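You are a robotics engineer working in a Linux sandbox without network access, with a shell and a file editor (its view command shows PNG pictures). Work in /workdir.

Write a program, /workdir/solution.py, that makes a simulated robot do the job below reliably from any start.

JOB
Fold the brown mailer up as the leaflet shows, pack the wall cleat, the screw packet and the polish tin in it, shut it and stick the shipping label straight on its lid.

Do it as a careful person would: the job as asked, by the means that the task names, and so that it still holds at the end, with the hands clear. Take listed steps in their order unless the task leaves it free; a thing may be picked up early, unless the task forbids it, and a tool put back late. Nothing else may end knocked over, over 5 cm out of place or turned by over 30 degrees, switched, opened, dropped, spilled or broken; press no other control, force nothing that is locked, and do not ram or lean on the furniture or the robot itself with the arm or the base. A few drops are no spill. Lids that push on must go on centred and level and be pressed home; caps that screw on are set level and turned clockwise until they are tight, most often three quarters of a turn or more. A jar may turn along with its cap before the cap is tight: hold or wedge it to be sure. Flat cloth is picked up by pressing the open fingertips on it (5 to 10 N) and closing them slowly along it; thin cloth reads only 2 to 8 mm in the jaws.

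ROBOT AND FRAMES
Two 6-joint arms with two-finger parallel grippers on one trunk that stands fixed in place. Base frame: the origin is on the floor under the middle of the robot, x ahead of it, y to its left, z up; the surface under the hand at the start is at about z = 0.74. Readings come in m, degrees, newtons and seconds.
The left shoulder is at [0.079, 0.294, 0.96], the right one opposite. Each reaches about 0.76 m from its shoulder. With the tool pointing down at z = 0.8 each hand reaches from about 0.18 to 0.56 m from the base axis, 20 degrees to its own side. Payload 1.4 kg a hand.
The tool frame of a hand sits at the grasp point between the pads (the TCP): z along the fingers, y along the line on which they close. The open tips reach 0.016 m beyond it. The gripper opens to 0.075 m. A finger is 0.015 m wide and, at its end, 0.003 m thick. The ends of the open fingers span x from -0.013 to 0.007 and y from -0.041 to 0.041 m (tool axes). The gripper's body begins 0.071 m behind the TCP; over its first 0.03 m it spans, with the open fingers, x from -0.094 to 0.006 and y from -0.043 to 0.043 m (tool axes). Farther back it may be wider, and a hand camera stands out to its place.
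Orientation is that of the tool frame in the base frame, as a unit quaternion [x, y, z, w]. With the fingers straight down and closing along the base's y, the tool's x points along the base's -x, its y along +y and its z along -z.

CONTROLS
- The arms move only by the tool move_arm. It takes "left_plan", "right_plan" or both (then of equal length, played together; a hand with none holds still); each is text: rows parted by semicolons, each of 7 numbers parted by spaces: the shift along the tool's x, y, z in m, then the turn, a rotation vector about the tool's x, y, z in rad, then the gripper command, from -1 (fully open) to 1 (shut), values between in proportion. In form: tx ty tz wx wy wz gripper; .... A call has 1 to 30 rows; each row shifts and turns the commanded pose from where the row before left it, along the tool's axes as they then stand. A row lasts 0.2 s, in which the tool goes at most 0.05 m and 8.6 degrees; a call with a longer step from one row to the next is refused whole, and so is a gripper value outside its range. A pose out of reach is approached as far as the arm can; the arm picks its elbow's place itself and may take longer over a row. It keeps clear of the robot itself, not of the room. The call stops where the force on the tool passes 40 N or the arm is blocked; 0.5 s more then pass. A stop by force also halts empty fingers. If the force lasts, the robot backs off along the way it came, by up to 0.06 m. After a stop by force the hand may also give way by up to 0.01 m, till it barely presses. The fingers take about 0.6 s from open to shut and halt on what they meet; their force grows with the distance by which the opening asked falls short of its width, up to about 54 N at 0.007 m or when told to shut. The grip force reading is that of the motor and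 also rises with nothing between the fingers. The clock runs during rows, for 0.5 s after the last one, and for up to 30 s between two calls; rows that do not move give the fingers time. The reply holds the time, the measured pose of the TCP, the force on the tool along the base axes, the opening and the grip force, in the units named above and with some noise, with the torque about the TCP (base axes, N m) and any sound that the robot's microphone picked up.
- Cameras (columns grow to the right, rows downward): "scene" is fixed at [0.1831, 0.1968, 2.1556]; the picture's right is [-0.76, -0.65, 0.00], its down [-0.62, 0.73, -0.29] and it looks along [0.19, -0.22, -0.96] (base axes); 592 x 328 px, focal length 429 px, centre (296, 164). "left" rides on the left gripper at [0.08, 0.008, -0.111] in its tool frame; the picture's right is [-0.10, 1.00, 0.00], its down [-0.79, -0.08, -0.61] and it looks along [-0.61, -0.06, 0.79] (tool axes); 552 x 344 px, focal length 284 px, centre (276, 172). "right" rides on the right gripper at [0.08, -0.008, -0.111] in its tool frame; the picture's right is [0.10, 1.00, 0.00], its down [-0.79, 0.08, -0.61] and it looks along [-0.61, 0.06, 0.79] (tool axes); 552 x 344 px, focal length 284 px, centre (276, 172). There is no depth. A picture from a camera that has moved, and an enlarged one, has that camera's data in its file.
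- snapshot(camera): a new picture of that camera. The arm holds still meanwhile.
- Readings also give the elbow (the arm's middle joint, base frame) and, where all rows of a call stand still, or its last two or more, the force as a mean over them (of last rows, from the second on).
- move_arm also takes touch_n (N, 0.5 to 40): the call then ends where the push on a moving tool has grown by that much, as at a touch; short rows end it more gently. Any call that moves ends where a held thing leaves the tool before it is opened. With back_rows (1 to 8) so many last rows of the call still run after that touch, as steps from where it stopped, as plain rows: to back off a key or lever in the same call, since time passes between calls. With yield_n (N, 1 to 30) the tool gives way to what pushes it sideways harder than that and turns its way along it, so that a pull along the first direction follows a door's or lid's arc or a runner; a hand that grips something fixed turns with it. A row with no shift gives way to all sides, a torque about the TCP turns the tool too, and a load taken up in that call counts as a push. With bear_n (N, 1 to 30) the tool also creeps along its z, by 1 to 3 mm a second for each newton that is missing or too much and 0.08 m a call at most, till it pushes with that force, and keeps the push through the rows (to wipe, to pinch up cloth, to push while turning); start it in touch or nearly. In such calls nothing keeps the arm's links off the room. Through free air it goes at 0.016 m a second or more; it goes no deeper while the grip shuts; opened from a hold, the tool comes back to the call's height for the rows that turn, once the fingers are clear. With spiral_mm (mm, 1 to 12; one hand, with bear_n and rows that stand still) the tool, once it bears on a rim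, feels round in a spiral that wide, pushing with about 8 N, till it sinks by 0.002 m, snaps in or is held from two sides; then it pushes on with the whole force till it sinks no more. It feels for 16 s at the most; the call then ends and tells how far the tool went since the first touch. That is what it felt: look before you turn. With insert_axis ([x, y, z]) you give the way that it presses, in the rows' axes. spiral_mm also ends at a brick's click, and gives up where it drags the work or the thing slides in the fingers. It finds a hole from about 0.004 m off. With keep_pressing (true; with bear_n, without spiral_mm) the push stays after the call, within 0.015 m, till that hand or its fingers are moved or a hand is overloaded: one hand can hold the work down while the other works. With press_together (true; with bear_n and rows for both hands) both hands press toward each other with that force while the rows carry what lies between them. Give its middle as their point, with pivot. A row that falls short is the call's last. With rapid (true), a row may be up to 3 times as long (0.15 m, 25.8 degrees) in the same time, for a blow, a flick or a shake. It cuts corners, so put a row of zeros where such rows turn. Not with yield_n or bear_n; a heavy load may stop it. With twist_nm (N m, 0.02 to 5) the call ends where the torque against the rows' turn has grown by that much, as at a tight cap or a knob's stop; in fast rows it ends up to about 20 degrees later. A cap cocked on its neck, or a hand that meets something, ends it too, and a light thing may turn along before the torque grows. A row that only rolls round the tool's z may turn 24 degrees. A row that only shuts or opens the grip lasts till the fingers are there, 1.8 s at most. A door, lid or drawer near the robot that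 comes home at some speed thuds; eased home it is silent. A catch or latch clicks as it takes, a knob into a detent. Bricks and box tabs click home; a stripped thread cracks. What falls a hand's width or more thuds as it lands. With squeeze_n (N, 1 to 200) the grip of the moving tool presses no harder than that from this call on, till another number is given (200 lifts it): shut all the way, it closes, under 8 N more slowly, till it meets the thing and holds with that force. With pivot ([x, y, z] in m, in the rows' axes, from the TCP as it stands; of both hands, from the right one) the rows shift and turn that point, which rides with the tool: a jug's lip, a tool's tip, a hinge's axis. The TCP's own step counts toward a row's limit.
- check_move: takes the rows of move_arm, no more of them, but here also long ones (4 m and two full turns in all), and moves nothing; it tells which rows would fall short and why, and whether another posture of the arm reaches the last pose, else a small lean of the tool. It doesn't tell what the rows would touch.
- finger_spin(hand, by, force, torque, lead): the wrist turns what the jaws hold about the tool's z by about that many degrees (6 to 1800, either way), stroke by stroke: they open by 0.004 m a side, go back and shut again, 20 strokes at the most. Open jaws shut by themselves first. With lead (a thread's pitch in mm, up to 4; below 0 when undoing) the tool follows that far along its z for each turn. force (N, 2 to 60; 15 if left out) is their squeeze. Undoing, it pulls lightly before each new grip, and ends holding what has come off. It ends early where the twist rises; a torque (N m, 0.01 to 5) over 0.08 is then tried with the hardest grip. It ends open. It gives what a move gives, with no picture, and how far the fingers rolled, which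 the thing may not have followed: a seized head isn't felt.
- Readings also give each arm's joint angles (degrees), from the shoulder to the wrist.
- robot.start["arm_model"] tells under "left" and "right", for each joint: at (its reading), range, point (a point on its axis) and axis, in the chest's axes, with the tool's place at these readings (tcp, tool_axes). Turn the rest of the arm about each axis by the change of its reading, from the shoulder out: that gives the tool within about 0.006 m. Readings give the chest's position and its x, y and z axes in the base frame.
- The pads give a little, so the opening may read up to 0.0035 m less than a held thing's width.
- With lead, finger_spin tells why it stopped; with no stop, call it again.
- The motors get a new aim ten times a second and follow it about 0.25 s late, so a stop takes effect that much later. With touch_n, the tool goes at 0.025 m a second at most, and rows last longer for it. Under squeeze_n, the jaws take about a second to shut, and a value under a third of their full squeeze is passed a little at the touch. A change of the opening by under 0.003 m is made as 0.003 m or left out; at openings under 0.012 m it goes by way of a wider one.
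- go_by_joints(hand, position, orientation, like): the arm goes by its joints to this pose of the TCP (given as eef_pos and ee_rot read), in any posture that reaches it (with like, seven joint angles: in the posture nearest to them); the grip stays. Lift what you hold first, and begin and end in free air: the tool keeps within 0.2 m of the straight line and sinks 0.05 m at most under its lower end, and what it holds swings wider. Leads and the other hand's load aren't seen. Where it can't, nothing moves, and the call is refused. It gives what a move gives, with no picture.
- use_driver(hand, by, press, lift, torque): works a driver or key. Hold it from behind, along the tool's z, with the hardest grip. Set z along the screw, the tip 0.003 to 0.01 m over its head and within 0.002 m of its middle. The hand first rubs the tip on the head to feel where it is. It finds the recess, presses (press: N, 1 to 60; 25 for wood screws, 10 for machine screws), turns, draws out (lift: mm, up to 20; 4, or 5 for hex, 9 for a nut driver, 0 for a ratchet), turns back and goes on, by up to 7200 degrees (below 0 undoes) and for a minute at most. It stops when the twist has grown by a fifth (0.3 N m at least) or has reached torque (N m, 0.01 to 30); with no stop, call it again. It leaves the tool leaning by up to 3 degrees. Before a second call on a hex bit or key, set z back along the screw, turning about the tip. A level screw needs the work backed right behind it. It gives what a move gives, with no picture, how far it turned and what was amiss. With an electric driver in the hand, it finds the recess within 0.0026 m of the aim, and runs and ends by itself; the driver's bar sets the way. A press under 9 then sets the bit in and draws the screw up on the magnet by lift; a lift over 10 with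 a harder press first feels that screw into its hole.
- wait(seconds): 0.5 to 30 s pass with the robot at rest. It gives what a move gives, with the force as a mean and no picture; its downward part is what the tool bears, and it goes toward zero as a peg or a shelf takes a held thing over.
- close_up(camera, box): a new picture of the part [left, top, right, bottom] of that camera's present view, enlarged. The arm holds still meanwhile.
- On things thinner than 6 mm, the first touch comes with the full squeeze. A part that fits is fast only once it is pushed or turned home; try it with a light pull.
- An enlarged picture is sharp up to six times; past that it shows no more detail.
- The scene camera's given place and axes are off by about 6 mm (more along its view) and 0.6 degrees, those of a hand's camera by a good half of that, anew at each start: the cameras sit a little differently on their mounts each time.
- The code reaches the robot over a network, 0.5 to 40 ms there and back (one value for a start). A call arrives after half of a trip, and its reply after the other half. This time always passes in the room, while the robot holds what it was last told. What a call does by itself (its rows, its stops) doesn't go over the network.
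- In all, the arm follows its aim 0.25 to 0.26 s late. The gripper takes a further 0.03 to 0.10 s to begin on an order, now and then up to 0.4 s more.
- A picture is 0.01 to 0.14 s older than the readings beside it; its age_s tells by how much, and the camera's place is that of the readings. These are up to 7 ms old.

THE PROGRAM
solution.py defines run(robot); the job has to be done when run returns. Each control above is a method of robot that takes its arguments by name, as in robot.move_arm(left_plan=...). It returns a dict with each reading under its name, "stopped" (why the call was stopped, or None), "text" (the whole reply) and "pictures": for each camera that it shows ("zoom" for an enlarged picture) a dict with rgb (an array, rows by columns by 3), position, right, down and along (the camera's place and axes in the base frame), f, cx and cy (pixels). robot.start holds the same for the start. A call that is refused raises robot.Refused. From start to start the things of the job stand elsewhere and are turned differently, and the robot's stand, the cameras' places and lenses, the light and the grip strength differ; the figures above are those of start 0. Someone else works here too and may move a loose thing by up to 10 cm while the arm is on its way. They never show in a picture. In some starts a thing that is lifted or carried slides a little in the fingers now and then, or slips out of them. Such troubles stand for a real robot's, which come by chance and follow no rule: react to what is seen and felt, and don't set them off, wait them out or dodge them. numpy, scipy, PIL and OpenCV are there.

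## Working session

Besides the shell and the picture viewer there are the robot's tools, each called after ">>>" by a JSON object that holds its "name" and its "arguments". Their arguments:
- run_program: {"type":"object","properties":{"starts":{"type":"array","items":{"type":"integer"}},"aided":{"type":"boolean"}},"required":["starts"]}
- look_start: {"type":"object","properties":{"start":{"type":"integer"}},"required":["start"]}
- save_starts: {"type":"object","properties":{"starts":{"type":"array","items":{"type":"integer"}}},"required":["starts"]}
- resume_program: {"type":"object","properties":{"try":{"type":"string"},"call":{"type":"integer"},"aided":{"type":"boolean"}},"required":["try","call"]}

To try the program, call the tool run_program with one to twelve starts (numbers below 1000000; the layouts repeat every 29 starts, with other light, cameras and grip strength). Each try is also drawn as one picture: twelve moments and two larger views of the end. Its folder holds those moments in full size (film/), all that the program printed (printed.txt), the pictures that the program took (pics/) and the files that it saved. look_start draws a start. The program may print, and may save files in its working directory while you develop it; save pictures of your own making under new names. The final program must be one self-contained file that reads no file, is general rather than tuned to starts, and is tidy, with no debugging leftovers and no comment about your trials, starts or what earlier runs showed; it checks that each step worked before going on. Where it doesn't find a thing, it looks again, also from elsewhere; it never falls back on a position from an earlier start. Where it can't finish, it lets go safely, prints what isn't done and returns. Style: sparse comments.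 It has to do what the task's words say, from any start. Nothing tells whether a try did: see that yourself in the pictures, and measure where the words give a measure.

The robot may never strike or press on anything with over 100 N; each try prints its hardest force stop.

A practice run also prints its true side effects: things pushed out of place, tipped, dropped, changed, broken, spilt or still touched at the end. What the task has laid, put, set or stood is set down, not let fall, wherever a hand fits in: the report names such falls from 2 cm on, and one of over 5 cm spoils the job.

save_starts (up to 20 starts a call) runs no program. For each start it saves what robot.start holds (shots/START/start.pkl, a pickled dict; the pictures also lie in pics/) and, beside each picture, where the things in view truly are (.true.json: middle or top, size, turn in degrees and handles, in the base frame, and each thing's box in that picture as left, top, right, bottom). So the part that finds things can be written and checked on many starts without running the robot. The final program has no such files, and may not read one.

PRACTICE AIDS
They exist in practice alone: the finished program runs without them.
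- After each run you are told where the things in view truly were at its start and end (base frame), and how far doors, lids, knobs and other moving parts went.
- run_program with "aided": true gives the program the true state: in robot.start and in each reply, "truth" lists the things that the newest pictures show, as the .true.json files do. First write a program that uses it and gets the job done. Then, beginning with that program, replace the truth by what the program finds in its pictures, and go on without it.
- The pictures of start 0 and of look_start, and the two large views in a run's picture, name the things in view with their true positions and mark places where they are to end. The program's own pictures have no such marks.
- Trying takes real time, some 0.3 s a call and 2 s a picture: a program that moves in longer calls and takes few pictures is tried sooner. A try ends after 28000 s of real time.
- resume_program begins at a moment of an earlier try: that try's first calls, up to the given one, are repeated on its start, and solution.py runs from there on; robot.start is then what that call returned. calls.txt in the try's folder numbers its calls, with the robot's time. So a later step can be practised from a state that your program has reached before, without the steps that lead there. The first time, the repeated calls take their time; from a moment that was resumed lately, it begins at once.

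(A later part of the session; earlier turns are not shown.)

```bash
cd /workdir && cat src/k_job.py src/x_dev.py src/x1.py
```

```text
# ---------------------------------------------------------------- the job

def is_at(mailer, place, slack=1):
    d = gap(mailer.place, place)
    return norm(d[:2]) < 0.012 * slack and abs(np.degrees(d[5])) < 3.5 * slack


class Job:
    def __init__(self, robot):
        self.rig = Rig(robot)
        self.mailer = self.stations = None
        self.latched = []

    def see(self, angles=None, *free):
        self.mailer = observe(self.rig, self.mailer.folded(angles or {}), *free)

    def attempt(self, move, *args):
        """Makes a move; if it goes wrong the hands come home, so that what has come of it can be seen."""
        try:
            move(self.rig, *args)
            return True
        except Trouble as trouble:
            print(f'Looking again, as {trouble}')
            free_hands(self.rig, self.mailer)
            return False
        finally:
            self.rig.anchor()

    def stays(self, name, angle, move, *args):
        """Folds a panel and looks whether it stays near an angle."""
        felt = self.attempt(move, self.mailer, *args)
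        self.see({name: angle} if felt else {}, name)
        return 0.72 < self.mailer.angles[name] / angle < 1.45

    def crease(self, name, *args):
        if not any(self.stays(name, *args) for _ in range(3)):
            raise Trouble(f'the {name} does not stay folded')

    def pinch_flat(self, name, move, hand, carrier):
        """Folds a panel that is hard to see edge on; the jaws' width tells whether it lay flat on its carrier."""
        for _ in range(4):
            felt = self.attempt(move, self.mailer, hand)
            self.see({name: 92} if felt else {}, *carrier)
            if felt:
                return
        raise Trouble(f'the {name} does not get folded')

    def bring(self, place, slack, *how):
        """Shoves the mailer until it lies near a place."""
        for _ in range(4):
            if is_at(self.mailer, place, slack):
                return
            count = 3 + int(norm(gap(self.mailer.place, place) * (1, 1, 0, 0, 0, 0.1)) / 0.015)
            self.attempt(shove, [blend(self.mailer.place, place, t) for t in np.linspace(0, 1, count)], *how)
            self.see()

    def place_box(self, place):
        for _ in range(3):
            if not is_at(self.mailer, place, 2):
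                self.attempt(move_box, self.mailer, place)
                self.see({}, 'lid')

    def look_round(self):
        rig = self.rig
        views = [View(rig.robot.start['pictures']['scene'], rig.gain['scene'])]
        rig.move({hand: [(parked(hand), JAW)] for hand in HANDS}, rest=1)
        views.append(rig.look('scene'))
        rig.bench = Bench(views)
        for _ in range(3):
            self.mailer, agrees = calibrate(rig)
            if agrees:
                break
        else:
            raise Trouble('the cameras and the arms do not agree')
        for view in views:
            view.T = rig.scene.T
        rig.bench = Bench(views)
        locate_label(rig, self.mailer)
        travel(rig, 'right', parked('right'))
        self.stations = Stations(rig.bench)

    def lay_out(self):
        rig, stations = self.rig, self.stations
        holds = [hold for middle in (0.01, 0.06) for hold in two_holds(vec(0, middle, CARD), 0.1, range(0, 360, 20))]
        for count in range(24):
            locate_items(rig, ITEMS, self.mailer)
            self.see()
            route = blank_route(rig.bench, self.mailer.place, stations.flat)
            box = Mailer(stations.packing, FORMED)
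            move = Staging(rig, self.mailer, box, route, (stations.flat, stations.folding)).next_move()
            if move:
                self.attempt(rearrange, self.mailer, *move)
            elif is_at(self.mailer, stations.flat, 1.2 + count / 20):
                return
            else:
                self.attempt(shove, route, holds)
        raise Trouble('the flat mailer does not get to where it can be folded')

    def fold_back(self):
        for hand in HANDS:
            self.crease(f'{hand} back ear', 92, crease_back_ear, hand)
        self.crease('back', 45, crease_back_wall, self.stations.folding)

    def fold_front(self):
        holds = two_holds(EZ * CARD, 0.14, (180,)) + two_holds(vec(0, -0.02, CARD), 0.075, (180,))
        for count, (slack, push) in enumerate(((1.3, 9), (1, 13), (0.6, 11), (0.6, 13), (0.6, 15))):
            self.bring(self.stations.folding, slack, holds, self.mailer)
            overhang = self.rig.bench.front - self.mailer.at(0, -134.3)[0]
            if overhang < (0.035 if count % 2 else 0.002) and self.attempt(ease_front_wall, self.mailer):
                self.see({'front': 25}, 'front', 'back')
                push = 0
            if self.stays('front', 85, crease_front_wall, push * (self.mailer.angles['front'] < 20)):
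                break
        else:
            raise Trouble('the front wall does not stay folded')
        self.mailer.angles['front'] = 85
        for hand in HANDS:
            self.pinch_flat(f'{hand} front ear', crease_front_ear, hand, ())

    def side(self, hand):
        return Side(self.rig, self.mailer, hand)

    def hold_back_upright(self):
        """The side wall latches only over an ear that stands square."""
        side, taken = self.side('right'), self.mailer.angles['back']
        pitch, asked, missing = max(taken - 48, 0), taken, 90.5 - taken
        pinch_ear(side, taken, (30, 38), pitch)
        for _ in range(3):
            swing_back_wall(side, taken, asked, asked + missing, (30, 38), pitch)
            self.see({'back': 88}, 'back')
            asked, missing = asked + missing, np.clip(88.5 - self.mailer.angles['back'], -4, 4)
            if abs(missing) < 1.5:
                break

    def roll_wall(self, hand):
        clicks = self.rig.clicks
        if self.mailer.angles[f'{hand} outer']:
            straddle_wall(self.side(hand))
        else:
            roll_side_wall(self.rig, self.mailer, hand)
        latch_wall(self.side(hand), clicks)
        self.latched.append(hand)
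        self.mailer.angles |= {name: angle for name, angle in FORMED.items() if name.startswith(hand)}
        let_go(self.side(OTHER[hand]))
        withdraw(self.rig, OTHER[hand])

    def roll_walls(self, rig):
        """Rolls the side walls that are not latched yet; one hand steadies the box while the other works."""
        if self.latched:
            grip_wall(self.side('left'))
        else:
            self.hold_back_upright()
            self.roll_wall('left')
        slide(rig, self.mailer, self.stations.last_wall, 'left')
        self.see({'back': 89, 'front': 88})
        self.roll_wall('right')
        slide(rig, self.mailer, self.stations.packing, 'right')
        let_go(self.side('right'), 0.04, 0.085)
        rig.go('right', parked('right'))

    def fold_sides(self):
        for _ in range(5):
            self.attempt(self.roll_walls)
            if len(self.latched) == 2:
                self.see(FORMED, 'lid')
                return self.place_box(self.stations.packing)
            hand = HANDS[len(self.latched)]
            self.see({}, 'back')
            rolled = is_rolled(self.side(hand))
            wall = {f'{hand} {part}': FORMED[f'{hand} {part}'] * rolled for part in ('outer', 'top', 'inner')}
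            self.see(wall | {'back': 86 if rolled or self.latched else 45}, 'back')
        raise Trouble('the side walls do not get rolled in')

    def pack(self):
        rig, loose = self.rig, list(ITEMS)
        for _ in range(12):
            locate_items(rig, loose, self.mailer)
            name = loose[0]
            grasp = best_grasp(rig, name, rig.bench.items[name], self.mailer, LEANS[name])
            move = None if grasp else Staging(rig, self.mailer, self.mailer).next_move()
            if grasp:
                self.attempt(carry, name, grasp, self.mailer)
            elif move:
                self.attempt(rearrange, self.mailer, *move)
            else:
                raise Trouble(f'the {name} is out of reach')
            self.see({}, 'lid')
            if is_packed(rig, self.mailer, name):
                del loose[0], rig.bench.items[name]
            if not loose:
                return
        raise Trouble(f'the {loose[0]} does not get into the box')

    def fold_lid(self):
        self.place_box(self.stations.shutting)
        for hand in HANDS:
            self.pinch_flat(f'{hand} wing', crease_wing, hand, ['lid'])
        for _ in range(3):
            if self.attempt(crease_tuck, self.mailer):
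                return self.see({'lid': -12, 'tuck': 84}, 'lid')
            self.see({}, 'lid')
        raise Trouble('the tuck does not get folded')

    def shut(self):
        is_shut(self.rig, self.mailer)
        for _ in range(4):
            place, felt = self.mailer.place, self.attempt(shut_lid, self.mailer)
            self.see({'lid': 91 if felt else 35, 'back': 91, 'tuck': 90})
            if felt and is_at(self.mailer, place, 1.5) and is_shut(self.rig, self.mailer):
                return
        raise Trouble('the lid does not stay shut')

    def label(self):
        rig, tried = self.rig, []
        for _ in range(7):
            label = locate_label(rig, self.mailer)
            pinch, take, lay, spot, place = plan_label(rig, label, self.mailer.place, tried)
            dbg_note('plan', pinch.roll, pinch.lean, take, lay, heading(spot), place[:2, 3] * 1000, heading(place))
            if not is_at(self.mailer, place, 1.5):
                self.bring(place, 1, two_holds(EZ * LABEL_SPOT[2, 3], 0.075, (180,)), None, PRESSES[2:3])
                self.attempt(press_lid, self.mailer, [(-20, -36)])
                self.see()
                continue
            tried.append((pinch.roll, pinch.lean, take))
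            if self.attempt(take_label, label, pinch, take):
                self.see()
                frame = self.mailer.place @ spot
                aim = aim_label(rig, pinch, lay, frame)
                if aim is not None or on_feeder(rig, label[:3, 3], self.mailer)[1] < 0.7:
                    break
                rig.go('right', (rig.goal('right'), JAW), rest=2)
        else:
            raise Trouble('the label does not come off its feeder')
        self.attempt(lay_label, pinch, lay, frame, frame if aim is None else aim)
        spots = [(x * way, y) for y, way in ((33, 1), (0, -1), (-36, 1)) for x in (-30, 0, 30)]
        if not any(self.attempt(press_lid, self.mailer, spots) for _ in range(2)):
            raise Trouble('the label does not get pressed down')
        self.see()
        frame = self.mailer.place @ spot
        stuck, share = fit_label([rig.zoom(apply(frame, flat(rectangle(LABEL))), 0.03)], frame,
                                 vec(0.012, 0.012, 0.0005, 0.002, 0.002, 0.08), (14, 8, 4, 2, 1.5))
        dbg_note('stuck', round(share, 2), gap(frame, stuck)[:3] * 1000, np.degrees(gap(frame, stuck)[3:]))
        if share < 0.5 or abs(np.degrees(gap(frame, stuck)[5])) > 5:
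            raise Trouble('the label does not lie straight on the lid')


STEPS = (Job.look_round, Job.lay_out, Job.fold_back, Job.fold_front, Job.fold_sides, Job.pack, Job.fold_lid, Job.shut, Job.label)

# ---- dev harness
import pickle, base64, traceback, builtins
np.set_printoptions(precision=1, suppress=True, linewidth=200)
LOGF = None; ROBOT = None
def print(*a, **k):
    builtins.print(*a, **k, **({'file': LOGF, 'flush': True} if LOGF else {}))
class Counter:
    def __init__(s, robot, n=0):
        global ROBOT, LOGF
        s._r = robot; s.n = n; s.start = robot.start; s.Refused = robot.Refused; s.truth = {}; s.views = []; ROBOT = s; LOGF = open('log.txt', 'w')
    def __getattr__(s, name):
        f = getattr(s._r, name)
        def g(**kw):
            s.n += 1
            r = f(**kw)
            for t in r.get('truth', []) or []:
                s.truth[t['name']] = t; t['call'] = s.n
            for l in r.get('text', '').split('\n'):
                if any(w in l for w in ('click', 'thud', 'heard', 'crack')): print('  [%d] HEARD %s' % (s.n, l))
            if r.get('stopped'): print('  [%d] STOPPED %s' % (s.n, r['stopped']))
            return r
        return g
def plain(v):
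    if isinstance(v, (Mailer, Stations, Bench)): return ('OBJ', type(v).__name__, vars(v))
    return v
def unplain(v):
    return mk(globals()[v[1]], v[2]) if isinstance(v, tuple) and len(v) == 3 and isinstance(v[0], str) and v[0] == 'OBJ' else v
def save(name, rig, **more):
    r = rig.robot
    st = dict(aim=rig.aim, grip=rig.grip, reply={k: v for k, v in rig.reply.items() if k not in ('pictures', 'arm_model')}, arm={h: vars(a) for h, a in rig.arm.items()},
              scene={k: v for k, v in vars(rig.scene).items() if k in ('camera', 'f', 'centre', 'given', 'T', 'size')})
    st['extra'] = {k: plain(v) for k, v in vars(rig).items() if k not in ('robot', 'aim', 'grip', 'reply', 'arm', 'scene')}
    pickle.dump((r.n, st, {k: plain(v) for k, v in more.items()}), open('ck_%s.pkl' % name, 'wb'))
    print('CK', name, r.n, 't', rig.reply['time_s'])
def restore(robot):
    n, st, more = pickle.loads(base64.b64decode(STATE))
    rig = mk(Rig, dict(aim=st['aim'], grip=st['grip'], reply=st['reply'], arm={h: mk(Arm, a) for h, a in st['arm'].items()}, scene=mk(View, st['scene']), **{k: unplain(v) for k, v in st['extra'].items()}))
    rig.robot = Counter(robot, n) if robot else None
    for a in rig.arm.values(): vars(a).setdefault('shift', EZ * vars(a).get('lift', 0))
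    for k, v in dict(laden=False, clicks=0, halted=set()).items(): vars(rig).setdefault(k, v)
    if rig.bench: vars(rig.bench).setdefault('sightings', {})
    return rig, {k: unplain(v) for k, v in more.items()}
def mk(c, d):
    o = c.__new__(c); vars(o).update(d); return o
SHORT = lambda n: n.replace('brown mailer ', '').replace('left ', 'L').replace('right ', 'R').replace(' wall', '').replace('wall ', '').replace('lid wing', 'wing').replace(' flap', '').replace('back ear', 'be').replace('front ear', 'fe')
def fresh(k=1): return {n: t for n, t in ROBOT.truth.items() if t['call'] > ROBOT.n - k}
def truth_line(T):
    m = T.get('brown mailer')
    return '%s %s' % (m and '(%.0f %.0f %.0f %s)' % (m['centre'][0] * 1000, m['centre'][1] * 1000, m['yaw'], m['tilt']), ' '.join('%s=%.0f' % (SHORT(k), t['now']) for k, t in sorted(T.items()) if 'now' in t and abs(t['now']) > 2))
def tipat(rig, m, h, point=TIP):
    return apply(inv(m.place), apply(rig.where(h), point)) * 1000
def short(v):
    if isinstance(v, (float, np.floating)): return '%.2f' % v if abs(v) < 2 else '%.1f' % v
    if isinstance(v, tuple): return ' '.join(map(short, v))
    return str(v)
def dbg_note(*a): print('[%d]' % ROBOT.n, *map(short, a))
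def dbg_travel(hand, room):
    if room < 20: dbg_note('tight travel', hand, room)
def dbg_seen(rig, m, share, free):
    dbg_note('seen', m.place[:2, 3] * 1000, heading(m.place), share, *['%s=%.0f' % (SHORT(k), m.angles[k]) for k in free], '|', truth_line(fresh()))
def dbg_item(rig, name, place, fit):
    t = fresh(2).get(name)
    dbg_note(' ', name[-6:], fit, place is not None and (place[:2, 3] * 1000, round(heading(place))), '|', t and (vec(*t['centre']) * 1000, t['yaw']))
CAMS = ()
def dbg_label(rig, tag, frame):
    for c in CAMS: rig.look(c)
    t = fresh(len(CAMS)).get('shipping label')
    dbg_note(tag, apply(inv(frame), apply(rig.where('right'), TIP)) * 1000, rig.force('right'), rig.width('right') * 1000, t and (vec(*t['centre']) * 1000, t['yaw'], t['tilt']))
SHOW = None
def dbg(tag, side, cam=None):
    rig, h = side.rig, side.hand
    look = CAMS and (SHOW is None or tag.split()[0] in SHOW)
    if look:
        for c in CAMS: rig.look(h if c == 'hand' else c)
    dbg_note(' ', tag, h[0], tipat(rig, side.mailer, h) * (side.s, 1, 1), rig.force(h), 'w%.1f' % (rig.width(h) * 1000), truth_line(fresh(len(CAMS))) if look else '')
def dbl(tag, side, other, extra=None):
    rig = side.rig
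    for c in CAMS: rig.look('right' if c == 'hand' else c)
    dbg_note(' ', tag, tipat(rig, side.mailer, 'right'), tipat(rig, side.mailer, 'left'), *[side.mailer.place[:3, :3].T @ extra[h] * 1000 for h in HANDS[::-1] if extra], truth_line(fresh(len(CAMS))) if CAMS else '')
def dev_run(robot, last=99):
    if 'STATE' in globals():
        rig, st = restore(robot); first = st.pop('k'); job = mk(Job, dict(dict(latched=[]), **st, rig=rig))
    else:
        job, first = Job(Counter(robot)), 0
    for k, step in list(enumerate(STEPS))[first:last]:
        try: step(job)
        except Exception as e:
            print(traceback.format_exc()[-900:])
            builtins.print('FAILED', step.__name__, ROBOT.n, repr(e)[:200])
            for c in ('scene', 'left', 'right'): job.rig.look(c)
            print(truth_line(fresh(3)))
            return
        save(str(k + 1), job.rig, k=k + 1, **{n: v for n, v in vars(job).items() if n != 'rig'})
    builtins.print('DONE', ROBOT.n)
LOG=[]
_play=Rig.play
def _logged(self,tracks,**o):
    try: _play(self,tracks,**o)
    finally:
        LOG.append((self.robot.n,{h:self.aim[h].copy() for h in HANDS},{k:v for k,v in self.reply.items() if k not in('pictures','arm_model','truth')},o))
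        pickle.dump(LOG,open('log.pkl','wb'))
Rig.play=_logged
def run(robot):
    dev_run(robot)
```

```bash
cd /workdir && cat src/i_shut.py src/j_label.py
```

```text
# ---------------------------------------------------------------- shutting

def grip_front(side):
    R = side.facing(40, 0, 88)
    side.go((side.tip(R, 130, -75, 130), 0.04), side.tip(R, 85, -66, 95))
    side.go(side.tip(R, 50, -65.6, 45), step=0.02, rest=1)
    side.go((side.tip(R, 50, -65.6, 45), 0), rest=4)
    expect_layers(side, 1, 'the front wall')


def crease_tuck(rig, mailer):
    """Holds the tuck and swings the lid back under it, which folds it further than the wrist could."""
    side, other = Side(rig, mailer, 'right'), Side(rig, mailer, 'left')
    grip_front(other)
    anchor = rig.goal('left')

    def pinch(lid, tuck, u=24, y=287, jaw=0):
        bent = Side(rig, mailer.folded({'lid': lid, 'tuck': tuck}), 'right')
        return astride(bent, 'tuck', u, y, 1.5 + jaw / 2, 1.5 - jaw / 2, 35)

    def bend(*stages):
        pushes = [mailer.way(0, cosd(lid), sind(lid)) * force for lid, _, force in stages]
        rig.move({'right': [rig.arm['right'].pushing(pinch(*stage[:2])[0], push) for stage, push in zip(stages, pushes)],
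                  'left': [rig.arm['left'].pushing(anchor, -push) for push in pushes]}, step=0.01, swing=5, rest=1)
        dbl(stages[-1], side, other)

    start = max(mailer.angles['lid'], 0) + 2, mailer.angles['tuck']
    side.go(pinch(*start, 135, 305, 55))
    side.go(pinch(*start, 70, 292, 55), pinch(*start, jaw=55), step=0.025, rest=1)
    side.go(pinch(*start), rest=4)
    expect_layers(side, 1, 'the tuck')
    bend((-5, 25, 0), (-12, 55, 1.5), (-22, 85, 2.5))
    bend((-35, 105, 3), (-45, 125, 3.5))
    bend((-52, 135, 4), (-57, 140, 4))
    rig.pause(SETTING)
    expect_layers(side, 1, 'the tuck')
    bend((-45, 127, 2), (-30, 110, 1), (-15, 95, 0), (-3, 84, -0.5))
    rig.pause(4)
    side.go(pinch(-3, 84, jaw=22), rest=2)
    side.go(pinch(-3, 84, 55, 342, 22), step=0.02)
    let_go(other, 0.035, 0.07)
    rig.move({hand: [parked(hand)] for hand in HANDS})


def shut_lid(rig, mailer):
    """The left hand brings the lid down from behind; the right one blocks the box, then keeps the tuck in."""
    left, right = Side(rig, mailer, 'left'), Side(rig, mailer, 'right')
    extra = {hand: np.zeros(3) for hand in HANDS}
    held = {}

    def on_lid(lid, force, r=88):
        R = left.facing(np.interp(lid, (-20, 50), (32, 36)), np.interp(lid, (-20, 50), (8, -8)), 88)
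        T = tool(R, mailer.folded({'lid': lid}).at(-10, 134.5 + r, -3, 'lid'))
        return T, mailer.way(0, -cosd(lid), -sind(lid)) * force

    def in_front(y, z, force=0, u=0):
        return right.tip(right.facing(3, 44, 88), u, y, z), mailer.way(0, force)

    def follow(**paths):
        """Plays the paths, then makes up for what the soft wrists give."""
        for _ in range(3):
            rig.move({hand: [shifted(rig.arm[hand].pushing(*stage), extra[hand]) for stage in path]
                      for hand, path in paths.items()}, step=0.008, rest=2)
            held.update({hand: path[-1] for hand, path in paths.items()})
            if rig.force('left')[2] > 14:
                raise Trouble('the lid is blocked')
            off = {hand: apply(T, TIP) - apply(rig.where(hand), TIP) for hand, (T, _) in held.items()}
            if max(map(norm, off.values())) < 4 * MM:
                break
            for hand in held:
                extra[hand] += 0.8 * off[hand]
            paths = {hand: [stage] for hand, stage in held.items()}
        dbl('', right, left, extra)

    start = on_lid(-40, 0, 100)[0]
    rig.move({'left': [(shifted(start, mailer.way(-140, -20, 40) * MM), 0), shifted(start, EZ * 0.02), start],
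              'right': [(in_front(-90, 130, u=160)[0], 0), in_front(-90, 90)[0], in_front(-88, 50, u=-8)[0]]}, rest=1)
    extra['right'] = settle(rig, 'right', in_front(-81, 47, u=-8)[0], 0, 3 * MM)
    follow(left=[on_lid(-20, 0, 105), on_lid(0, 1, 105), on_lid(20, 1.5, 100), on_lid(35, 2, 94), on_lid(52, 2.5)],
           right=[in_front(-73, 47, u=-8)])
    rig.pause(5)
    follow(right=[in_front(-80, 58), in_front(-95, 85), in_front(-95, 120), in_front(-72, 158)])
    follow(right=[in_front(-60, 135), in_front(-48, 107, 3)])
    follow(left=[on_lid(63, 3)], right=[in_front(-52, 87, 3)])
    follow(left=[on_lid(76, 3)], right=[in_front(-62, 85, 1.5)])
    right.go(in_front(-85, 105, u=45)[0], step=0.012)
    left.go(*[shifted(rig.arm['left'].pushing(*on_lid(*stage)), extra['left']) for stage in ((83, 4), (92, 8))], step=0.006)
    if apply(rig.where('left'), TIP)[2] > TABLE + 0.078:
        raise Trouble('the lid does not go all the way down')
    withdraw(rig, 'right')
    rig.pause(SETTING)
    dbl('', right, left, extra)
    withdraw(rig, 'left')


def is_shut(rig, mailer):
    """Looks across the box from its side: no card may show where an open lid would be."""
    travel(rig, 'left', tool(leaning(-70, 15), mailer.at(-285, -70, 275), rig.arm['left'].camera[:3, 3]), None, JAW)
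    view = rig.look('left')
    travel(rig, 'left', parked('left'))
    shows = [np.mean(card_evidence(view, np.array([mailer.folded({'lid': lid}).at(u, y, 0, 'lid') for u in (72, 86)
                                                   for y in (230, 242, 254)])) > 0) for lid in (0, 20, 40, 55, 70)]
    dbg_note('lid shows', *shows)
    return max(shows) < 0.6


# ---------------------------------------------------------------- labelling

LABEL_SPOT = pose(None, vec(20, 0, 69.5) * MM)
FOLD = -16.7  # where the label's free end bends (mm from its middle)
CREEP = 6 * MM  # how far the label's edge slides on before it sticks


class Pinch:
    """How the right hand holds the label's near end: its roll and sideways lean, and how deep the jaws take it (mm)."""

    def __init__(self, roll, lean):
        self.roll, self.lean, self.depth = roll, lean, 15

    def at(self, frame, slope, y, z, off=0):
        """The pose with the fingers sloping down toward a label's far end, their tips off mm above a place."""
        R = frame[:3, :3] @ turn(EX, 90 - slope) @ turn(EY, self.lean) @ turn(EZ, self.roll) @ axes(-EZ, -EY)
        place = vec(np.clip(0.8 * self.lean, -28, 28), y + off * sind(slope), z + off * cosd(slope))
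        return tool(R, apply(frame, place * MM))

    def lifting(self, label, slope):
        """Poses and jaw widths with which the lower finger lifts the label's free end until the jaws hold it."""
        wide = min((self.depth * sind(slope) + 10) / cosd(slope) + 2, 74)
        shallow = min(self.depth, (wide * cosd(slope) - 10) / sind(slope))  # keeps the upper finger off the feeder

        def jaws(share, jaw, off, back=0):
            angle, depth = slope * share, np.interp(share, (0.35, 0.8), (shallow, self.depth))
            y, z = vec(FOLD - back, 0) + (50 + FOLD) * vec(-cosd(angle), sind(angle)) + depth * vec(cosd(slope), -sind(slope))
            return self.at(label, slope, y, z, off * cosd(slope) + jaw / 2), jaw * MM

        return ([jaws(0, wide, 0, 8 + shallow * cosd(slope)), jaws(0, wide, 0)]
                + [jaws(share, np.interp(share, (0.4, 1), (wide, 12)), 3) for share in np.linspace(0.125, 1, 8)]
                + [jaws(1, jaw, 2.4) for jaw in (8, 4, 0)])

    def bowed(self, frame, slope, share):
        """The pose that holds the label with its far end down, from flat (0) to just touching (1)."""
        low, free = vec(50 - FOLD, 0) + (50 + FOLD - self.depth) * vec(cosd(slope), sind(slope)), 100 - self.depth
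        angle = np.interp(share, (0, 1), (np.degrees(np.arctan2(low[1], low[0])) + 2, hanging(slope)))
        reach = np.interp(share, (0, 0.5, 1), (norm(low), 0.3 * norm(low) + 0.7 * free, free))
        return self.at(frame, slope, 50 - reach * cosd(angle), reach * sind(angle))

    def leaving(self, frame, slope):
        return [self.at(frame, slope, y, z) for y, z in ((-42, 13), (-56, 10), (-70, 14), (-80, 45))]


def hanging(slope):
    return slope + 8 * cosd(slope)


def thumb(rig, frame, right):
    """The roomiest pose in which the left hand holds the laid label down beside the right hand, and its room."""
    options = [tool(leaning(yaw, lean), apply(frame, vec(x, 28, 0) * MM), CORNER)
               for yaw in range(-120, 1, 20) for lean in (25, 40) for x in (0, -20, 20)]
    rooms = [min(rig.ease('left', T, None, 0), apart(rig, T, right) - 10, 30) for T in options]
    return options[int(np.argmax(rooms))], max(rooms)


def plan_label(rig, label, box, tried):
    """Chooses the pinch, the slopes to take and to lay the label at, its frame on the lid and the box's place."""
    def room(T, jaw, spare=0):
        return rig.ease('right', T, None, jaw, spare)

    takes = []
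    for roll, lean, slope in itertools.product((90, -90), (0, 20, -20, -30, -40, -60), (35, 45, 55, 65, 70, 75)):
        pinch = Pinch(roll, lean)
        least = min(*[room(T, jaw, 12) for T, jaw in pinch.lifting(label, slope)[::3]],
                    room(shifted(pinch.bowed(label, slope, 1), EZ * 0.05), 0))
        if least > 9:
            takes.append((abs(slope - 42) + abs(lean) / 2 + 3 * max(20 - least, 0) + 12 * tried.count((roll, lean, slope)), pinch, slope))
    places = [(0, box)] + [(25 + abs(yaw + 90) / 4 + 100 * abs(y), on_table(x, box[1, 3] + y, yaw))
                           for x in (0.38, 0.43) for y in (0, -0.05) for yaw in (-90, -70, -50, -110)]
    lays = [(cost + abs(slope - 45) + flip / 4, slope, LABEL_SPOT @ pose(turn(EZ, flip)), place)
            for cost, place in places for slope in (45, 55, 65, 75) for flip in (0, 180)]
    for (_, pinch, take), (_, lay, spot, place) in sorted(itertools.product(takes, lays), key=lambda p: p[0][0] + p[1][0]):
        frame = place @ spot
        low = pinch.bowed(frame, lay, 0)
        poses = [low, shifted(pinch.bowed(frame, lay, 1), EZ * 0.05)] + pinch.leaving(frame, lay)
        if all(room(T, 0.008) > 20 for T in poses) and thumb(rig, frame, low)[1] > 15:
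            return pinch, take, lay, spot, place
    raise Trouble('the right hand cannot reach the label')


def take_label(rig, label, pinch, slope):
    """Peels the label off its feeder."""
    path = pinch.lifting(label, slope)
    first, jaw = path[0]
    travel(rig, 'right', shifted(first, EZ * 0.04 - first[:3, 2] * 0.04), None, jaw)
    extra = settle(rig, 'right', shifted(first, EZ * 0.015), jaw, 3 * MM)
    extra = settle(rig, 'right', first, jaw, 1.5 * MM, extra)
    dbg_label(rig, 'ready', label)
    path = [(shifted(T, extra), jaw) for T, jaw in path]
    rig.go('right', *path[1:6], step=0.003, rest=2)
    rig.go('right', *path[6:10], step=0.003, rest=2)
    try:
        rig.go('right', *path[10:], step=0.003, rest=2)
    except Trouble:
        rig.go('right', (rig.goal('right'), 0), rest=3)
    dbg_label(rig, 'pinched', label)
    rig.go('right', *[shifted(pinch.bowed(label, slope, share), extra) for share in (0.25, 0.5, 0.75, 1)], step=0.004, rest=1)
    rig.go('right', shifted(rig.goal('right'), EZ * 0.05), step=0.015)


def aim_label(rig, pinch, slope, frame):
    """Holds the label over a frame and sees how it sits in the jaws: the frame to steer by, or None where it does not show."""
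    nominal = pinch.bowed(frame, slope, 1)
    travel(rig, 'right', shifted(nominal, EZ * 0.05))
    settle(rig, 'right', shifted(nominal, EZ * 0.02), 0, MM)
    hangs = tool(frame[:3, :3] @ turn(EX, -hanging(slope)), apply(frame, EY * 0.05), EY * 0.05)
    guess = rig.where('right') @ inv(nominal) @ hangs
    for look in (lambda: rig.zoom(apply(guess, flat(rectangle(LABEL))), 0.04), lambda: rig.look('left')):
        view, sd = look(), vec(0.008, 0.012, 0.0001, 0.03, 0.002, 0.06)
        label, share = max((fit_label([view], guess @ pose(None, -EY * deeper), sd, (10, 6, 4, 2, 1.5)) for deeper in (0, 0.012)),
                           key=lambda fit: fit[1])
        slid = gap(guess, label)
        dbg_note('in hand', round(share, 2), slid[:3] * 1000, np.degrees(slid[3:]))
        if share > 0.55:
            pinch.depth = np.clip(pinch.depth - slid[1] / MM, 8, 32)
            return frame @ inv(nudge(slid * (1, 0, 0, 0, 0, 1)))
    return None


def hold_label(rig, frame):
    """Sets the left hand's fingertips on the laid part of the label."""
    T, _ = thumb(rig, frame, rig.where('right'))
    for above in (EZ * 0.02 - T[:3, 2] * 0.04, EZ * 0.02 + EY * 0.07):
        try:
            travel(rig, 'left', shifted(T, above), None, 0)
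            rig.go('left', shifted(T, EZ * 0.012), step=0.015)
            rig.go('left', rig.arm['left'].pushing(T, -EZ * 6), step=0.005, rest=3)
            return
        except Trouble as trouble:
            dbg_note('thumb failed', trouble)
            rig.go('left', shifted(rig.where('left'), EY * 0.06 + EZ * 0.02), step=0.02)


def lay_label(rig, pinch, slope, frame, aim):
    """Rolls the held label on to the lid from its far edge, holds it down and slides the fingers out."""
    aim = aim @ pose(None, -EY * CREEP)
    travel(rig, 'right', shifted(pinch.bowed(aim, slope, 1), EZ * 0.025))
    extra = settle(rig, 'right', shifted(pinch.bowed(aim, slope, 1), EZ * 0.012), 0, MM)
    rig.go('right', *[shifted(pinch.bowed(aim, slope, share), extra) for share in np.linspace(1, 0, 7)], step=0.004, rest=1)
    dbg_label(rig, 'laid', frame)
    hold_label(rig, frame)
    dbg_note('thumb', apply(inv(frame), apply(rig.where('left'), TIP)) * 1000, rig.force('left'))
    rig.go('right', (rig.goal('right'), 0.008), rest=3)
    rig.go('right', *[shifted(T, extra) for T in pinch.leaving(aim, slope)], step=0.004, rest=1)
    dbg_label(rig, 'left', frame)
    rig.go('left', shifted(rig.where('left'), EZ * 0.03), step=0.01)
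    travel(rig, 'right', parked('right'), None, JAW)


def press_lid(rig, mailer, points):
    """Presses on the shut lid at some points about the label's middle (mm)."""
    spots = [tool(leaning(-50, 20), apply(mailer.place @ LABEL_SPOT, vec(x, y, 0) * MM), CORNER) for x, y in points]
    travel(rig, 'left', shifted(spots[0], EZ * 0.04), None, 0)
    for T in spots:
        above = shifted(T, EZ * 0.012)
        rig.go('left', above, rig.arm['left'].pushing(T, -EZ * 7), step=0.008, rest=2)
        dbg_note('press', tipat(rig, mailer, 'left'), rig.force('left'))
        rig.go('left', above, step=0.01)
    rig.go('left', shifted(rig.goal('left'), EZ * 0.04))
    travel(rig, 'left', parked('left'), None, JAW)
```

```bash
cd /workdir && cat src/d_wares.py src/d_xlabel.py; cat tools/sub.py tools/build.py tools/show.sh; cat tools/lib.py | head -120; cat tools/reach.py
```

```text
ITEMS = {'wall cleat': (44, 130), 'screw packet': (48, 70), 'polish tin': (52, 52)}
THICK = 16 * MM


def item_outline(name):
    """Corners of an item's foot; x runs across its narrow side."""
    a, b = vec(*ITEMS[name]) * MM / 2
    if a == b:
        return np.array([(a * cosd(t), a * sind(t), 0) for t in range(0, 360, 15)])
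    return vec((a, b, 0), (-a, b, 0), (-a, -b, 0), (a, -b, 0))


def item_mask(view, name):
    warm, yellow = view.warm, view.yellow
    mask = {'wall cleat': (warm > 0.27) & (yellow > 0.3 * warm) & (yellow < 0.85 * warm),
            'screw packet': yellow < -0.18,
            'polish tin': (warm > 0.35) & (yellow < 0.25 * warm)}[name].astype(np.uint8)
    kernel = np.ones((3, 3), np.uint8)
    return cv2.morphologyEx(cv2.morphologyEx(mask, cv2.MORPH_CLOSE, kernel), cv2.MORPH_OPEN, kernel)


def hull(points):
    return cv2.convexHull(np.float32(points))[:, 0]


def find_item(view, name, bench):
    """The pose of an item that lies flat on the table and how well its shape fits (0 to 1), or None."""
    foot = item_outline(name)
    corners = np.vstack([foot, foot + EZ * THICK])
    area = cv2.contourArea(np.float32(foot[:, :2]))
    best = (None, 0)
    for contour in cv2.findContours(item_mask(view, name), cv2.RETR_EXTERNAL, cv2.CHAIN_APPROX_NONE)[0]:
        pixels = hull(contour[:, 0] + 0.5)
        if len(pixels) < 4 or view.rays(pixels)[:, 2].max() > -0.1:
            continue
        ground = np.float32(view.on_level(pixels, TABLE + THICK / 2)[:, :2])
        if not 0.6 < cv2.contourArea(ground) / area < 2.2:
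            continue
        centre, (w, h), yaw = cv2.minAreaRect(ground)
        rim = np.concatenate([np.linspace(a, b, 1 + int(norm(b - a) / 2), endpoint=False)
                              for a, b in zip(pixels, np.roll(pixels, -1, 0))])

        def placed(x):
            return pose(turn(EZ, x[2]), (x[0] * MM, x[1] * MM, TABLE))

        def misfit(x):
            shape = hull(view.project(apply(placed(x), corners)))
            return [cv2.pointPolygonTest(shape, (float(u), float(v)), True) - 0.5 for u, v in rim]

        x = vec(centre[0] / MM, centre[1] / MM, yaw + 90 * (w > h))
        x += least_squares(lambda d: misfit(x + d - 100), np.full(3, 100.0), diff_step=1e-3, loss='soft_l1').x - 100
        shape = hull(view.project(apply(placed(x), corners)))
        common = cv2.intersectConvexConvex(shape, pixels)[0]
        overlap = common / (cv2.contourArea(shape) + cv2.contourArea(pixels) - common)
        if overlap > best[1] and bench.holds(placed(x)):
            best = (placed(x), overlap)
    return best


LABEL = vec(92, 100) * MM
FEEDER = vec((-60, -31), (60, -31), (60, 91), (-60, 91)) * MM
FEEDER_TOP = TABLE + 0.075


def rectangle(size):
    return vec((-1, -1), (1, -1), (1, 1), (-1, 1)) * size / 2


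def unprinted(view, at):
    """The picture's brightness with fine print at this place wiped out."""
    width = 2 * int(4 * MM * view.f / norm(at - view.T[:3, 3])) + 3
    return cv2.morphologyEx(view.light, cv2.MORPH_CLOSE, np.ones((width, width), np.uint8))


def find_label(view, bench):
    """Best match for a white, printed label on a dark feeder on the mat: its pose, with y into the feeder."""
    step, half = 3 * MM, 46
    low = vec(bench.front, bench.right) - half * step
    pixels = view.project(grid(low, vec(bench.back, (bench.left + bench.right) / 2) + half * step, step, FEEDER_TOP))
    light = np.log(view.sample(view.light, pixels, 60) + 10).astype(np.float32)
    white = cv2.morphologyEx(light, cv2.MORPH_CLOSE, np.ones((5, 5), np.uint8))
    green = view.sample(view.green, pixels, 0) > 0.06
    grey = ~green & (view.sample(view.warm, pixels, 1) < 0.09)

    def mean(image, shape):
        return cv2.matchTemplate(np.float32(image), shape / shape.sum(), cv2.TM_CCORR)

    best = (-np.inf, None)
    for yaw in range(-134, -45, 4):
        label, body, both, around = (stencil(outlines, yaw, step, half) for outlines in (
            [rectangle(LABEL - 0.006)], [FEEDER * 0.95], [rectangle(LABEL + 0.008)], [FEEDER * 1.25]))
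        rest = body * (1 - both)
        match = ((mean(white, label) - mean(white, rest)) * np.minimum(mean(white - light, label) / 0.08, 1)
                 * mean(grey, label) * mean(grey, rest) ** 2 * mean(green, around * (1 - body) * (1 - both)))
        _, score, _, spot = cv2.minMaxLoc(match)
        if score > best[0]:
            best = (score, pose(turn(EZ, yaw), (*(low + (vec(*spot) + half) * step), FEEDER_TOP)))
    return best[1]


def fit_label(views, start, sd, spans=(8, 4, 2, 1.5)):
    """Fits a flat label's pose to its edges (spans in mm); also the share of the edges that fit."""
    corners = flat(rectangle(LABEL))
    points = np.concatenate([np.linspace(a, b, 22)[1:-1] for a, b in zip(corners, np.roll(corners, -1, 0))])
    out = np.repeat([-EY, EX, EY, -EX], 20, 0)
    images = [unprinted(view, start[:3, 3]) for view in views]
    x = np.zeros(6)
    for span in spans:
        T, found = start @ nudge(x * sd), []
        for view, image in zip(views, images):
            s = np.arange(-span - 1, span + 1.01, 0.25)
            line = view.sample(image, view.project(apply(T, points[:, None] + s[:, None] * MM * out[:, None])))
            drop = np.nan_to_num(line[:, :-8] - line[:, 8:]).clip(0)
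            peak = (drop * (drop > 0.7 * drop.max(1)[:, None])) ** 2
            offset = peak @ s[4:-4] / (peak.sum(1) + 1e-9)
            ok = drop.max(1) > 0.1 * np.nan_to_num(line).max(1) + 1
            found.append((view, view.rays(view.project(apply(T, points + offset[:, None] * MM * out)))[ok], ok))

        def misfit(x):
            back, r = inv(start @ nudge(x * sd)), []
            for view, rays, ok in found:
                eye, d = apply(back, view.T[:3, 3]), rays @ back[:3, :3].T
                r.append(((eye - d * eye[2] / d[:, 2:] - points[ok]) * out[ok]).sum(1) / MM)
            return np.concatenate(r)

        x = least_squares(lambda x: np.r_[misfit(x) / (0.2 * span), x], x, loss='cauchy').x
    return start @ nudge(x * sd), (np.abs(misfit(x)) < 1.2).sum() / len(points) / len(views)


class Bench:
    """The free part of the table, up to the leaflet's foot, and the label on its feeder."""

    def __init__(self, views):
        step, low = 5 * MM, vec(0.1, -0.95)
        ground = grid(low, (1.15, 0.75), step, TABLE)
        mat, paper = np.zeros(ground.shape[:2], bool), np.ones(ground.shape[:2], bool)
        for view in views:
            pixels = view.project(ground)
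            mat |= view.sample(view.green, pixels, 0) > 0.07
            paper &= (view.sample(view.light, pixels, 0) > 1.35 * MAT.mean()) & (view.sample(view.warm, pixels, 1) < 0.08)
        mat = cv2.morphologyEx(np.uint8(mat), cv2.MORPH_OPEN, np.ones((3, 3), np.uint8))
        x, y = ground[..., 0], ground[..., 1]
        mat &= np.abs(y - (y * mat).sum() / (mat.sum() + 1)) < 0.65
        xs, ys = x[0, mat.sum(0) > 15], y[mat.sum(1) > 15, 0]
        if len(xs) < 50 or len(ys) < 50:
            raise Trouble('the table is not to be seen')
        self.front, self.right, self.left = xs[0], ys[0], ys[-1]
        paper &= (x > self.front + 0.35) & (x < xs[-1]) & (y > self.right + 0.02) & (y < self.left - 0.02)
        count, parts, stats, _ = cv2.connectedComponentsWithStats(np.uint8(paper))
        self.back = x[parts == 1 + stats[1:, cv2.CC_STAT_AREA].argmax()].min() if count > 1 else xs[-1]
        self.label, self.items, self.sightings = None, {}, {}

    def holds(self, place):
        return self.front - 0.02 < place[0, 3] < self.back + 0.2 and self.right < place[1, 3] < self.left + 0.02

    def clearance(self, centres, radii):
        """The least room between spheres and the feeder, the leaflet and what stands on either side of the table."""
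        x, y, z = centres.T
        rooms = [self.back + 0.35 * (z - TABLE) - x, y - self.right + 0.025,
                 np.max([self.left + 0.05 - y, self.front - 0.02 - x, z - np.where(x > 0.55, 1.0, 0.89)], 0)]
        if self.label is not None:
            p = apply(inv(self.label), centres)
            rooms.append(np.hypot(distance_to(FEEDER, p[:, :2]), p[:, 2].clip(0)))
        return (np.min(rooms, 0) - radii).min()
def sub(p,*pairs):
    p='/workdir/src/'+p; s=open(p).read()
    for a,b in pairs:
        assert s.count(a)==1,(p,a,s.count(a)); s=s.replace(a,b)
    open(p,'w').write(s)
def between(p,a,b,new):
    p='/workdir/src/'+p; s=open(p).read(); i=s.index(a); j=s.index(b,i) if b else len(s)
    open(p,'w').write(s[:i]+new+s[j:])
import sys,glob,base64,os
os.chdir('/workdir')
src=''.join(open(f).read() for f in sorted(glob.glob('src/[a-w]_*.py')))+open('src/x_dev.py').read()
if len(sys.argv)>2:
    b=open(sys.argv[2],'rb').read(); src+='STATE=%r\n'%base64.b64encode(b).decode()
    import pickletools
    for op,arg,_ in pickletools.genops(b):
        if op.name.startswith('BININT'): print('resume call',arg); break
src+=open(sys.argv[1]).read()
compile(src,'solution.py','exec'); open('solution.py','w').write(src)
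#!/bin/bash
# show.sh run [grep pattern]
grep -v '^ *File\|^    \|\^^\|sight \|^Traceback' runs/$1*/log.txt | grep -E "${2:-.}" | cut -c1-${3:-210}
import glob,pickle,json,sys,os
sys.path.insert(0,'/workdir/tools')
for _f in sorted(glob.glob('/workdir/src/[a-w]_*.py'))+['/workdir/src/x_dev.py']:
    exec(compile(open(_f).read(),_f,'exec'))
from mont import mont
def shot(n): return pickle.load(open('/workdir/shots/%d/start.pkl'%n,'rb'))
def truth(n): return {t['name']:t for t in json.load(open(sorted(glob.glob('/workdir/shots/%d/pics/*scene*.true.json'%n))[0]))['things']}
def loadck(f):
    global STATE
    STATE=base64.b64encode(open(f,'rb').read()); return restore(None)
def loadpic(f):
    j=json.load(open(f.replace('.png','.json'))); j['rgb']=cv2.imread(f)[...,::-1].copy(); return j

# ---- offline collision model
def _seg(a,b,n): return np.linspace(np.array(a,float),np.array(b,float),n)
def _finger():
    P=[]
    for z in list(np.arange(16,-20,-4.0))+list(np.arange(-20,-65,-7.0)):
        xm=np.interp(-z,[-16,-8,0,12,24,35,42,49,54,64],[-6,-12,-22,-34,-46,-58,-68,-82,-94,-94]); t=np.interp(-z,[-16,55],[2.5,20])
        for x in np.linspace(xm,6,max(2,int((6-xm)/10)+1)):
            P+= [(x,0,z),(x,t,z)]
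    return np.array(P)
FING=_finger()
BODY=np.array([(x,y,z) for x in np.linspace(-94,6,8) for y in np.linspace(-45,45,7) for z in (-64,-80,-95)]
  +[(-44+30*cosd(a),30*sind(a),z) for a in range(0,360,30) for z in (-105,-125,-145)]
  +[(80+a,b,-111+c) for a in (-15,15) for b in (-21,0,21) for c in (-15,15)]+[(x,y,-111) for x in range(-10,80,12) for y in (-6,6)],float)
def hand_pts(T,w,fingers=True):
    F=[FING*(1,s,1)+(0,s*w*500,0) for s in (-1,1)]
    if fingers=='only': return apply(T,np.vstack(F)*MM)
    if not fingers: F=[f[f[:,2]<-20] for f in F]
    return apply(T,np.vstack(F+[BODY])*MM)
def arm_balls(arm,T):
    q,_=arm.inverse(arm.to_read(T)); _,(s,e,p,w),R4=arm.chain(q)
    C=np.vstack([_seg(e,p,7),_seg(p,w,3),w+R4[:,2]*0.04,w+R4[:,2]*0.075,w-R4[:,2]*0.02]); return C,np.r_[[0.035]*7,[0.038]*3,0.033,0.033,0.03]
def poly_dist(o,p):
    a,b=o,np.roll(o,-1,0); d=b-a
    t=np.clip(((p[:,None]-a)*d).sum(-1)/(d*d).sum(-1),0,1)
    return np.linalg.norm(p[:,None]-a-t[...,None]*d,axis=-1).min(1)*~inside(o,p)
def panel_gaps(m,P,r=0,names=None):
    fr=m.frames(); out={}
    for n in names or NAMES:
        q=apply(inv(fr[n]),P); out[n]=float((np.hypot(poly_dist(PANELS[n][3],q[:,:2]),q[:,2]-CARD/2)-CARD/2-r).min())*1000
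    return out
def body_gap(P,r=0): return float((np.maximum(P[:,0]-0.162,P[:,2]-0.862)-r).min())*1000
def report(arm,T,w,m=None,skip=(),fingers=True):
    H=hand_pts(T,w,fingers); C,r=arm_balls(arm,T)
    o=dict(room=arm.room(arm.to_read(T)),table=min((hand_pts(T,w,False)[:,2]-TABLE).min(),(C[:,2]-r-TABLE).min())*1000,body=min(body_gap(H),body_gap(C[5:],r[5:])))
    if m is not None:
        names=[n for n in NAMES if n not in skip]
        g=panel_gaps(m,H,names=names or ["floor"]); g2=panel_gaps(m,C,r,names=names or ["floor"]); g={k:min(g[k],g2[k]) for k in g}
        k=min(g,key=g.get); o[k]=g[k]
    return o
def fmt(o): return ' '.join('%s=%.0f'%kv for kv in o.items())
def arms_gap(arms,Ts,ws):
    S=[]
    for h in HANDS:
        H=hand_pts(Ts[h],ws[h]); C,r=arm_balls(arms[h],Ts[h]); S.append((np.vstack([H,C]),np.r_[np.zeros(len(H)),r]))
    from scipy.spatial.distance import cdist
    return float((cdist(S[0][0],S[1][0])-S[0][1][:,None]-S[1][1]).min())*1000
def draw(m,hands,eye,at,arms=None,f=700,size=(460,360),label=''):
    """hands: list of (hand,T,w); eye, at in mailer mm"""
    eye,at=m.at(*eye),m.at(*at); z=unit(at-eye); x=unit(np.cross(z,EZ if abs(z[2])<0.99 else m.way(0,1))); C=inv(pose(np.c_[x,np.cross(z,x),z],eye))
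    im=np.full((size[1],size[0],3),(90,120,80),np.uint8); zb=np.full(im.shape[:2],0.0)
    U,V=np.meshgrid((np.arange(size[0])-size[0]/2)/f,(np.arange(size[1])-size[1]/2)/f)
    def face(P,col):
        q=apply(C,P); n=np.cross(q[1]-q[0],q[2]-q[0])
        for k in range(3,len(q)):
            if norm(n)<1e-9: n=np.cross(q[1]-q[0],q[k]-q[0])
        if norm(n)<1e-12 or q[:,2].min()<0.02: return
        n=unit(n); px=np.round((q[:,:2]/q[:,2:]*f+np.array(size)/2)*16).astype(np.int32)
        mk=np.zeros(im.shape[:2],np.uint8); cv2.fillPoly(mk,[px],1,shift=4); cv2.polylines(mk,[px],True,2,shift=4)
        iz=(n[0]*U+n[1]*V+n[2])/(n@q[0]+1e-12); iz=np.clip(iz,1/q[:,2].max(),1/q[:,2].min()); ok=(mk>0)&(iz>zb-1e-4); zb[ok]=iz[ok]
        im[ok]=np.array(col)*(0.6+0.4*abs(n@unit((0.3,-0.5,-0.8)))); im[ok&(mk==2)]=np.array(col)*0.45
    def prism(T,A,B,col):
        A,B=apply(T,np.array(A,float)),apply(T,np.array(B,float)); face(A,col); face(B,col)
        for i in range(len(A)): face(np.array([A[i-1],A[i],B[i]]),col); face(np.array([A[i-1],B[i],B[i-1]]),col)
    def box(T,lo,hi,col): prism(T,*[[vec(x,y,z)*MM for x,y in ((lo[0],lo[1]),(hi[0],lo[1]),(hi[0],hi[1]),(lo[0],hi[1]))] for z in (lo[2],hi[2])],col)
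    for n,T in m.frames().items():
        o=PANELS[n][3]
        for zz,col in ((0,(110,150,200)),(CARD,(130,190,235))): face(apply(T,np.c_[o,np.full(len(o),zz)]),col)
    for h,T,w in hands:
        col=(200,120,120) if h=='left' else (120,120,210)
        ol=[(6,16),(-6,16),(-22,0),(-58,-35),(-94,-54),(-94,-64),(6,-64)]
        for s in (-1,1): prism(T,[vec(x,s*w*500,z)*MM for x,z in ol],[vec(x,s*(w*500+2.5+(16-z)*17.5/71),z)*MM for x,z in ol],col)
        box(T,(-94,-45,-95),(6,45,-64),col); box(T,(-70,-26,-190),(-18,26,-95),col); box(T,(66,-14,-125),(94,14,-97),(60,60,60)); box(T,(-18,-4,-115),(66,4,-107),(60,60,60))
    cv2.putText(im,label,(3,size[1]-5),cv2.FONT_HERSHEY_SIMPLEX,0.4,(255,255,255),1)
    return im
ARMS={h:Arm(h,shot(16)) for h in HANDS}

class Dry(Rig):
    """offline rig: prints least room and gaps per call"""
    def __init__(s,m=None,skip=(),quiet=False):
        s.arm={h:Arm(h,shot(16)) for h in HANDS}; s.aim={h:parked(h) for h in HANDS}; s.grip=dict.fromkeys(HANDS,-1.0); s.m=m; s.skip=skip; s.n=0; s.worst={}; s.quiet=quiet; s.shots=[]; s.bench=None
    def read(s,h): return s.aim[h]
    def force(s,h): return vec(0,0,getattr(s,"fz",18))
    def width(s,h): return (1-s.grip[h])/2*JAW
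    def play(s,tracks,**o):
        W={}
        for k in range(max(map(len,tracks.values()))):
            ws={h:s.width(h) for h in HANDS}
            for h,t in tracks.items():
                s.aim[h]=t[k][0]; ws[h]=(1-t[k][1])/2*JAW
            r={}
            for h in tracks:
                r.update({h[0]+':'+a:b for a,b in report(s.arm[h],s.aim[h],ws[h],s.m,s.skip,fingers=False).items()})
            r['arms']=arms_gap(s.arm,s.aim,ws)
            for a,b in r.items(): W[a]=min(W.get(a,1e9),b); s.worst[a]=min(s.worst.get(a,1e9),b)
        s.n+=1; s.shots.append([(h,s.aim[h].copy(),s.width(h)) for h in HANDS])
        bad={a:b for a,b in W.items() if b<(8 if 'room' in a else 20)}
        if bad and not s.quiet: print(' ',s.n,fmt(bad))
def dbg(*a,**k): pass
def dbl(*a,**k): pass
Dry.pause=lambda s,t:None
Dry.where=lambda s,h:s.goal(h)
def layout(n):
    s=shot(n); t=truth(n); p=s['pictures']['scene']; b=Bench([View(p,balance(p['rgb']))])
    for k in [n]+[k for k in map(int,os.listdir('/workdir/shots')) if k%29==n%29]:
        l=truth(k).get('shipping label')
        if l: break
    b.label=pose(turn(EZ,l['yaw']),l['centre']); m=t['brown mailer']
exec(open('/workdir/tools/lib.py').read())
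expect_layers=lambda *a:None
class Quick(Dry):
    def play(s,tracks,**o):
        s.n+=1
        for k in range(max(map(len,tracks.values()))):
            for h,t in tracks.items():
                s.aim[h]=t[k][0]; r=s.arm[h].room(t[k][0])
                if r<s.worst.get(h,(99,))[0]:
                    q=np.degrees(s.arm[h].inverse(t[k][0])[0]); lim=np.degrees(s.arm[h].limits); d=np.r_[q-lim[:,0],lim[:,1]-q]; j=int(d.argmin())
                    s.worst[h]=(r,s.n,('-+'[j//6]+str(j%6)) if abs(d[j]-r)<0.01 else 'far')
        s.clicks+=1
D=Quick(); D.clicks=0
def dry(f):
    D.aim={h:parked(h) for h in HANDS}; D.grip=dict.fromkeys(HANDS,-1.0); D.worst={}; D.n=0; f(D)
    return ' '.join('%s%3.0f@%-2d%-3s'%(h[0],*D.worst[h]) for h in HANDS if h in D.worst)
EARS={'left back ear':90,'right back ear':90}
UP=EARS|{'back':45,'front':85}
LIDDED=FORMED|{'left wing':93,'right wing':93}
F=Dry(quiet=True); F.clicks=0
_p=Dry.play
def _play2(s,tracks,**o):
    before=dict(s.worst); _p(s,tracks,**o); s.clicks=getattr(s,'clicks',0)+1
    for k,v in s.worst.items():
        if v!=before.get(k): s.at[k]=s.n
Dry.play=_play2
def full(f,m=None,skip=(),lim=26):
    F.aim={h:parked(h) for h in HANDS}; F.grip=dict.fromkeys(HANDS,-1.0); F.worst={}; F.at={}; F.n=0; F.m=m; F.skip=skip; f(F)
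    return ' '.join('%s=%.0f@%d'%(k,v,F.at[k]) for k,v in F.worst.items() if v<(12.5 if 'room' in k else lim))
Flap.beyond=lambda s:-3
```

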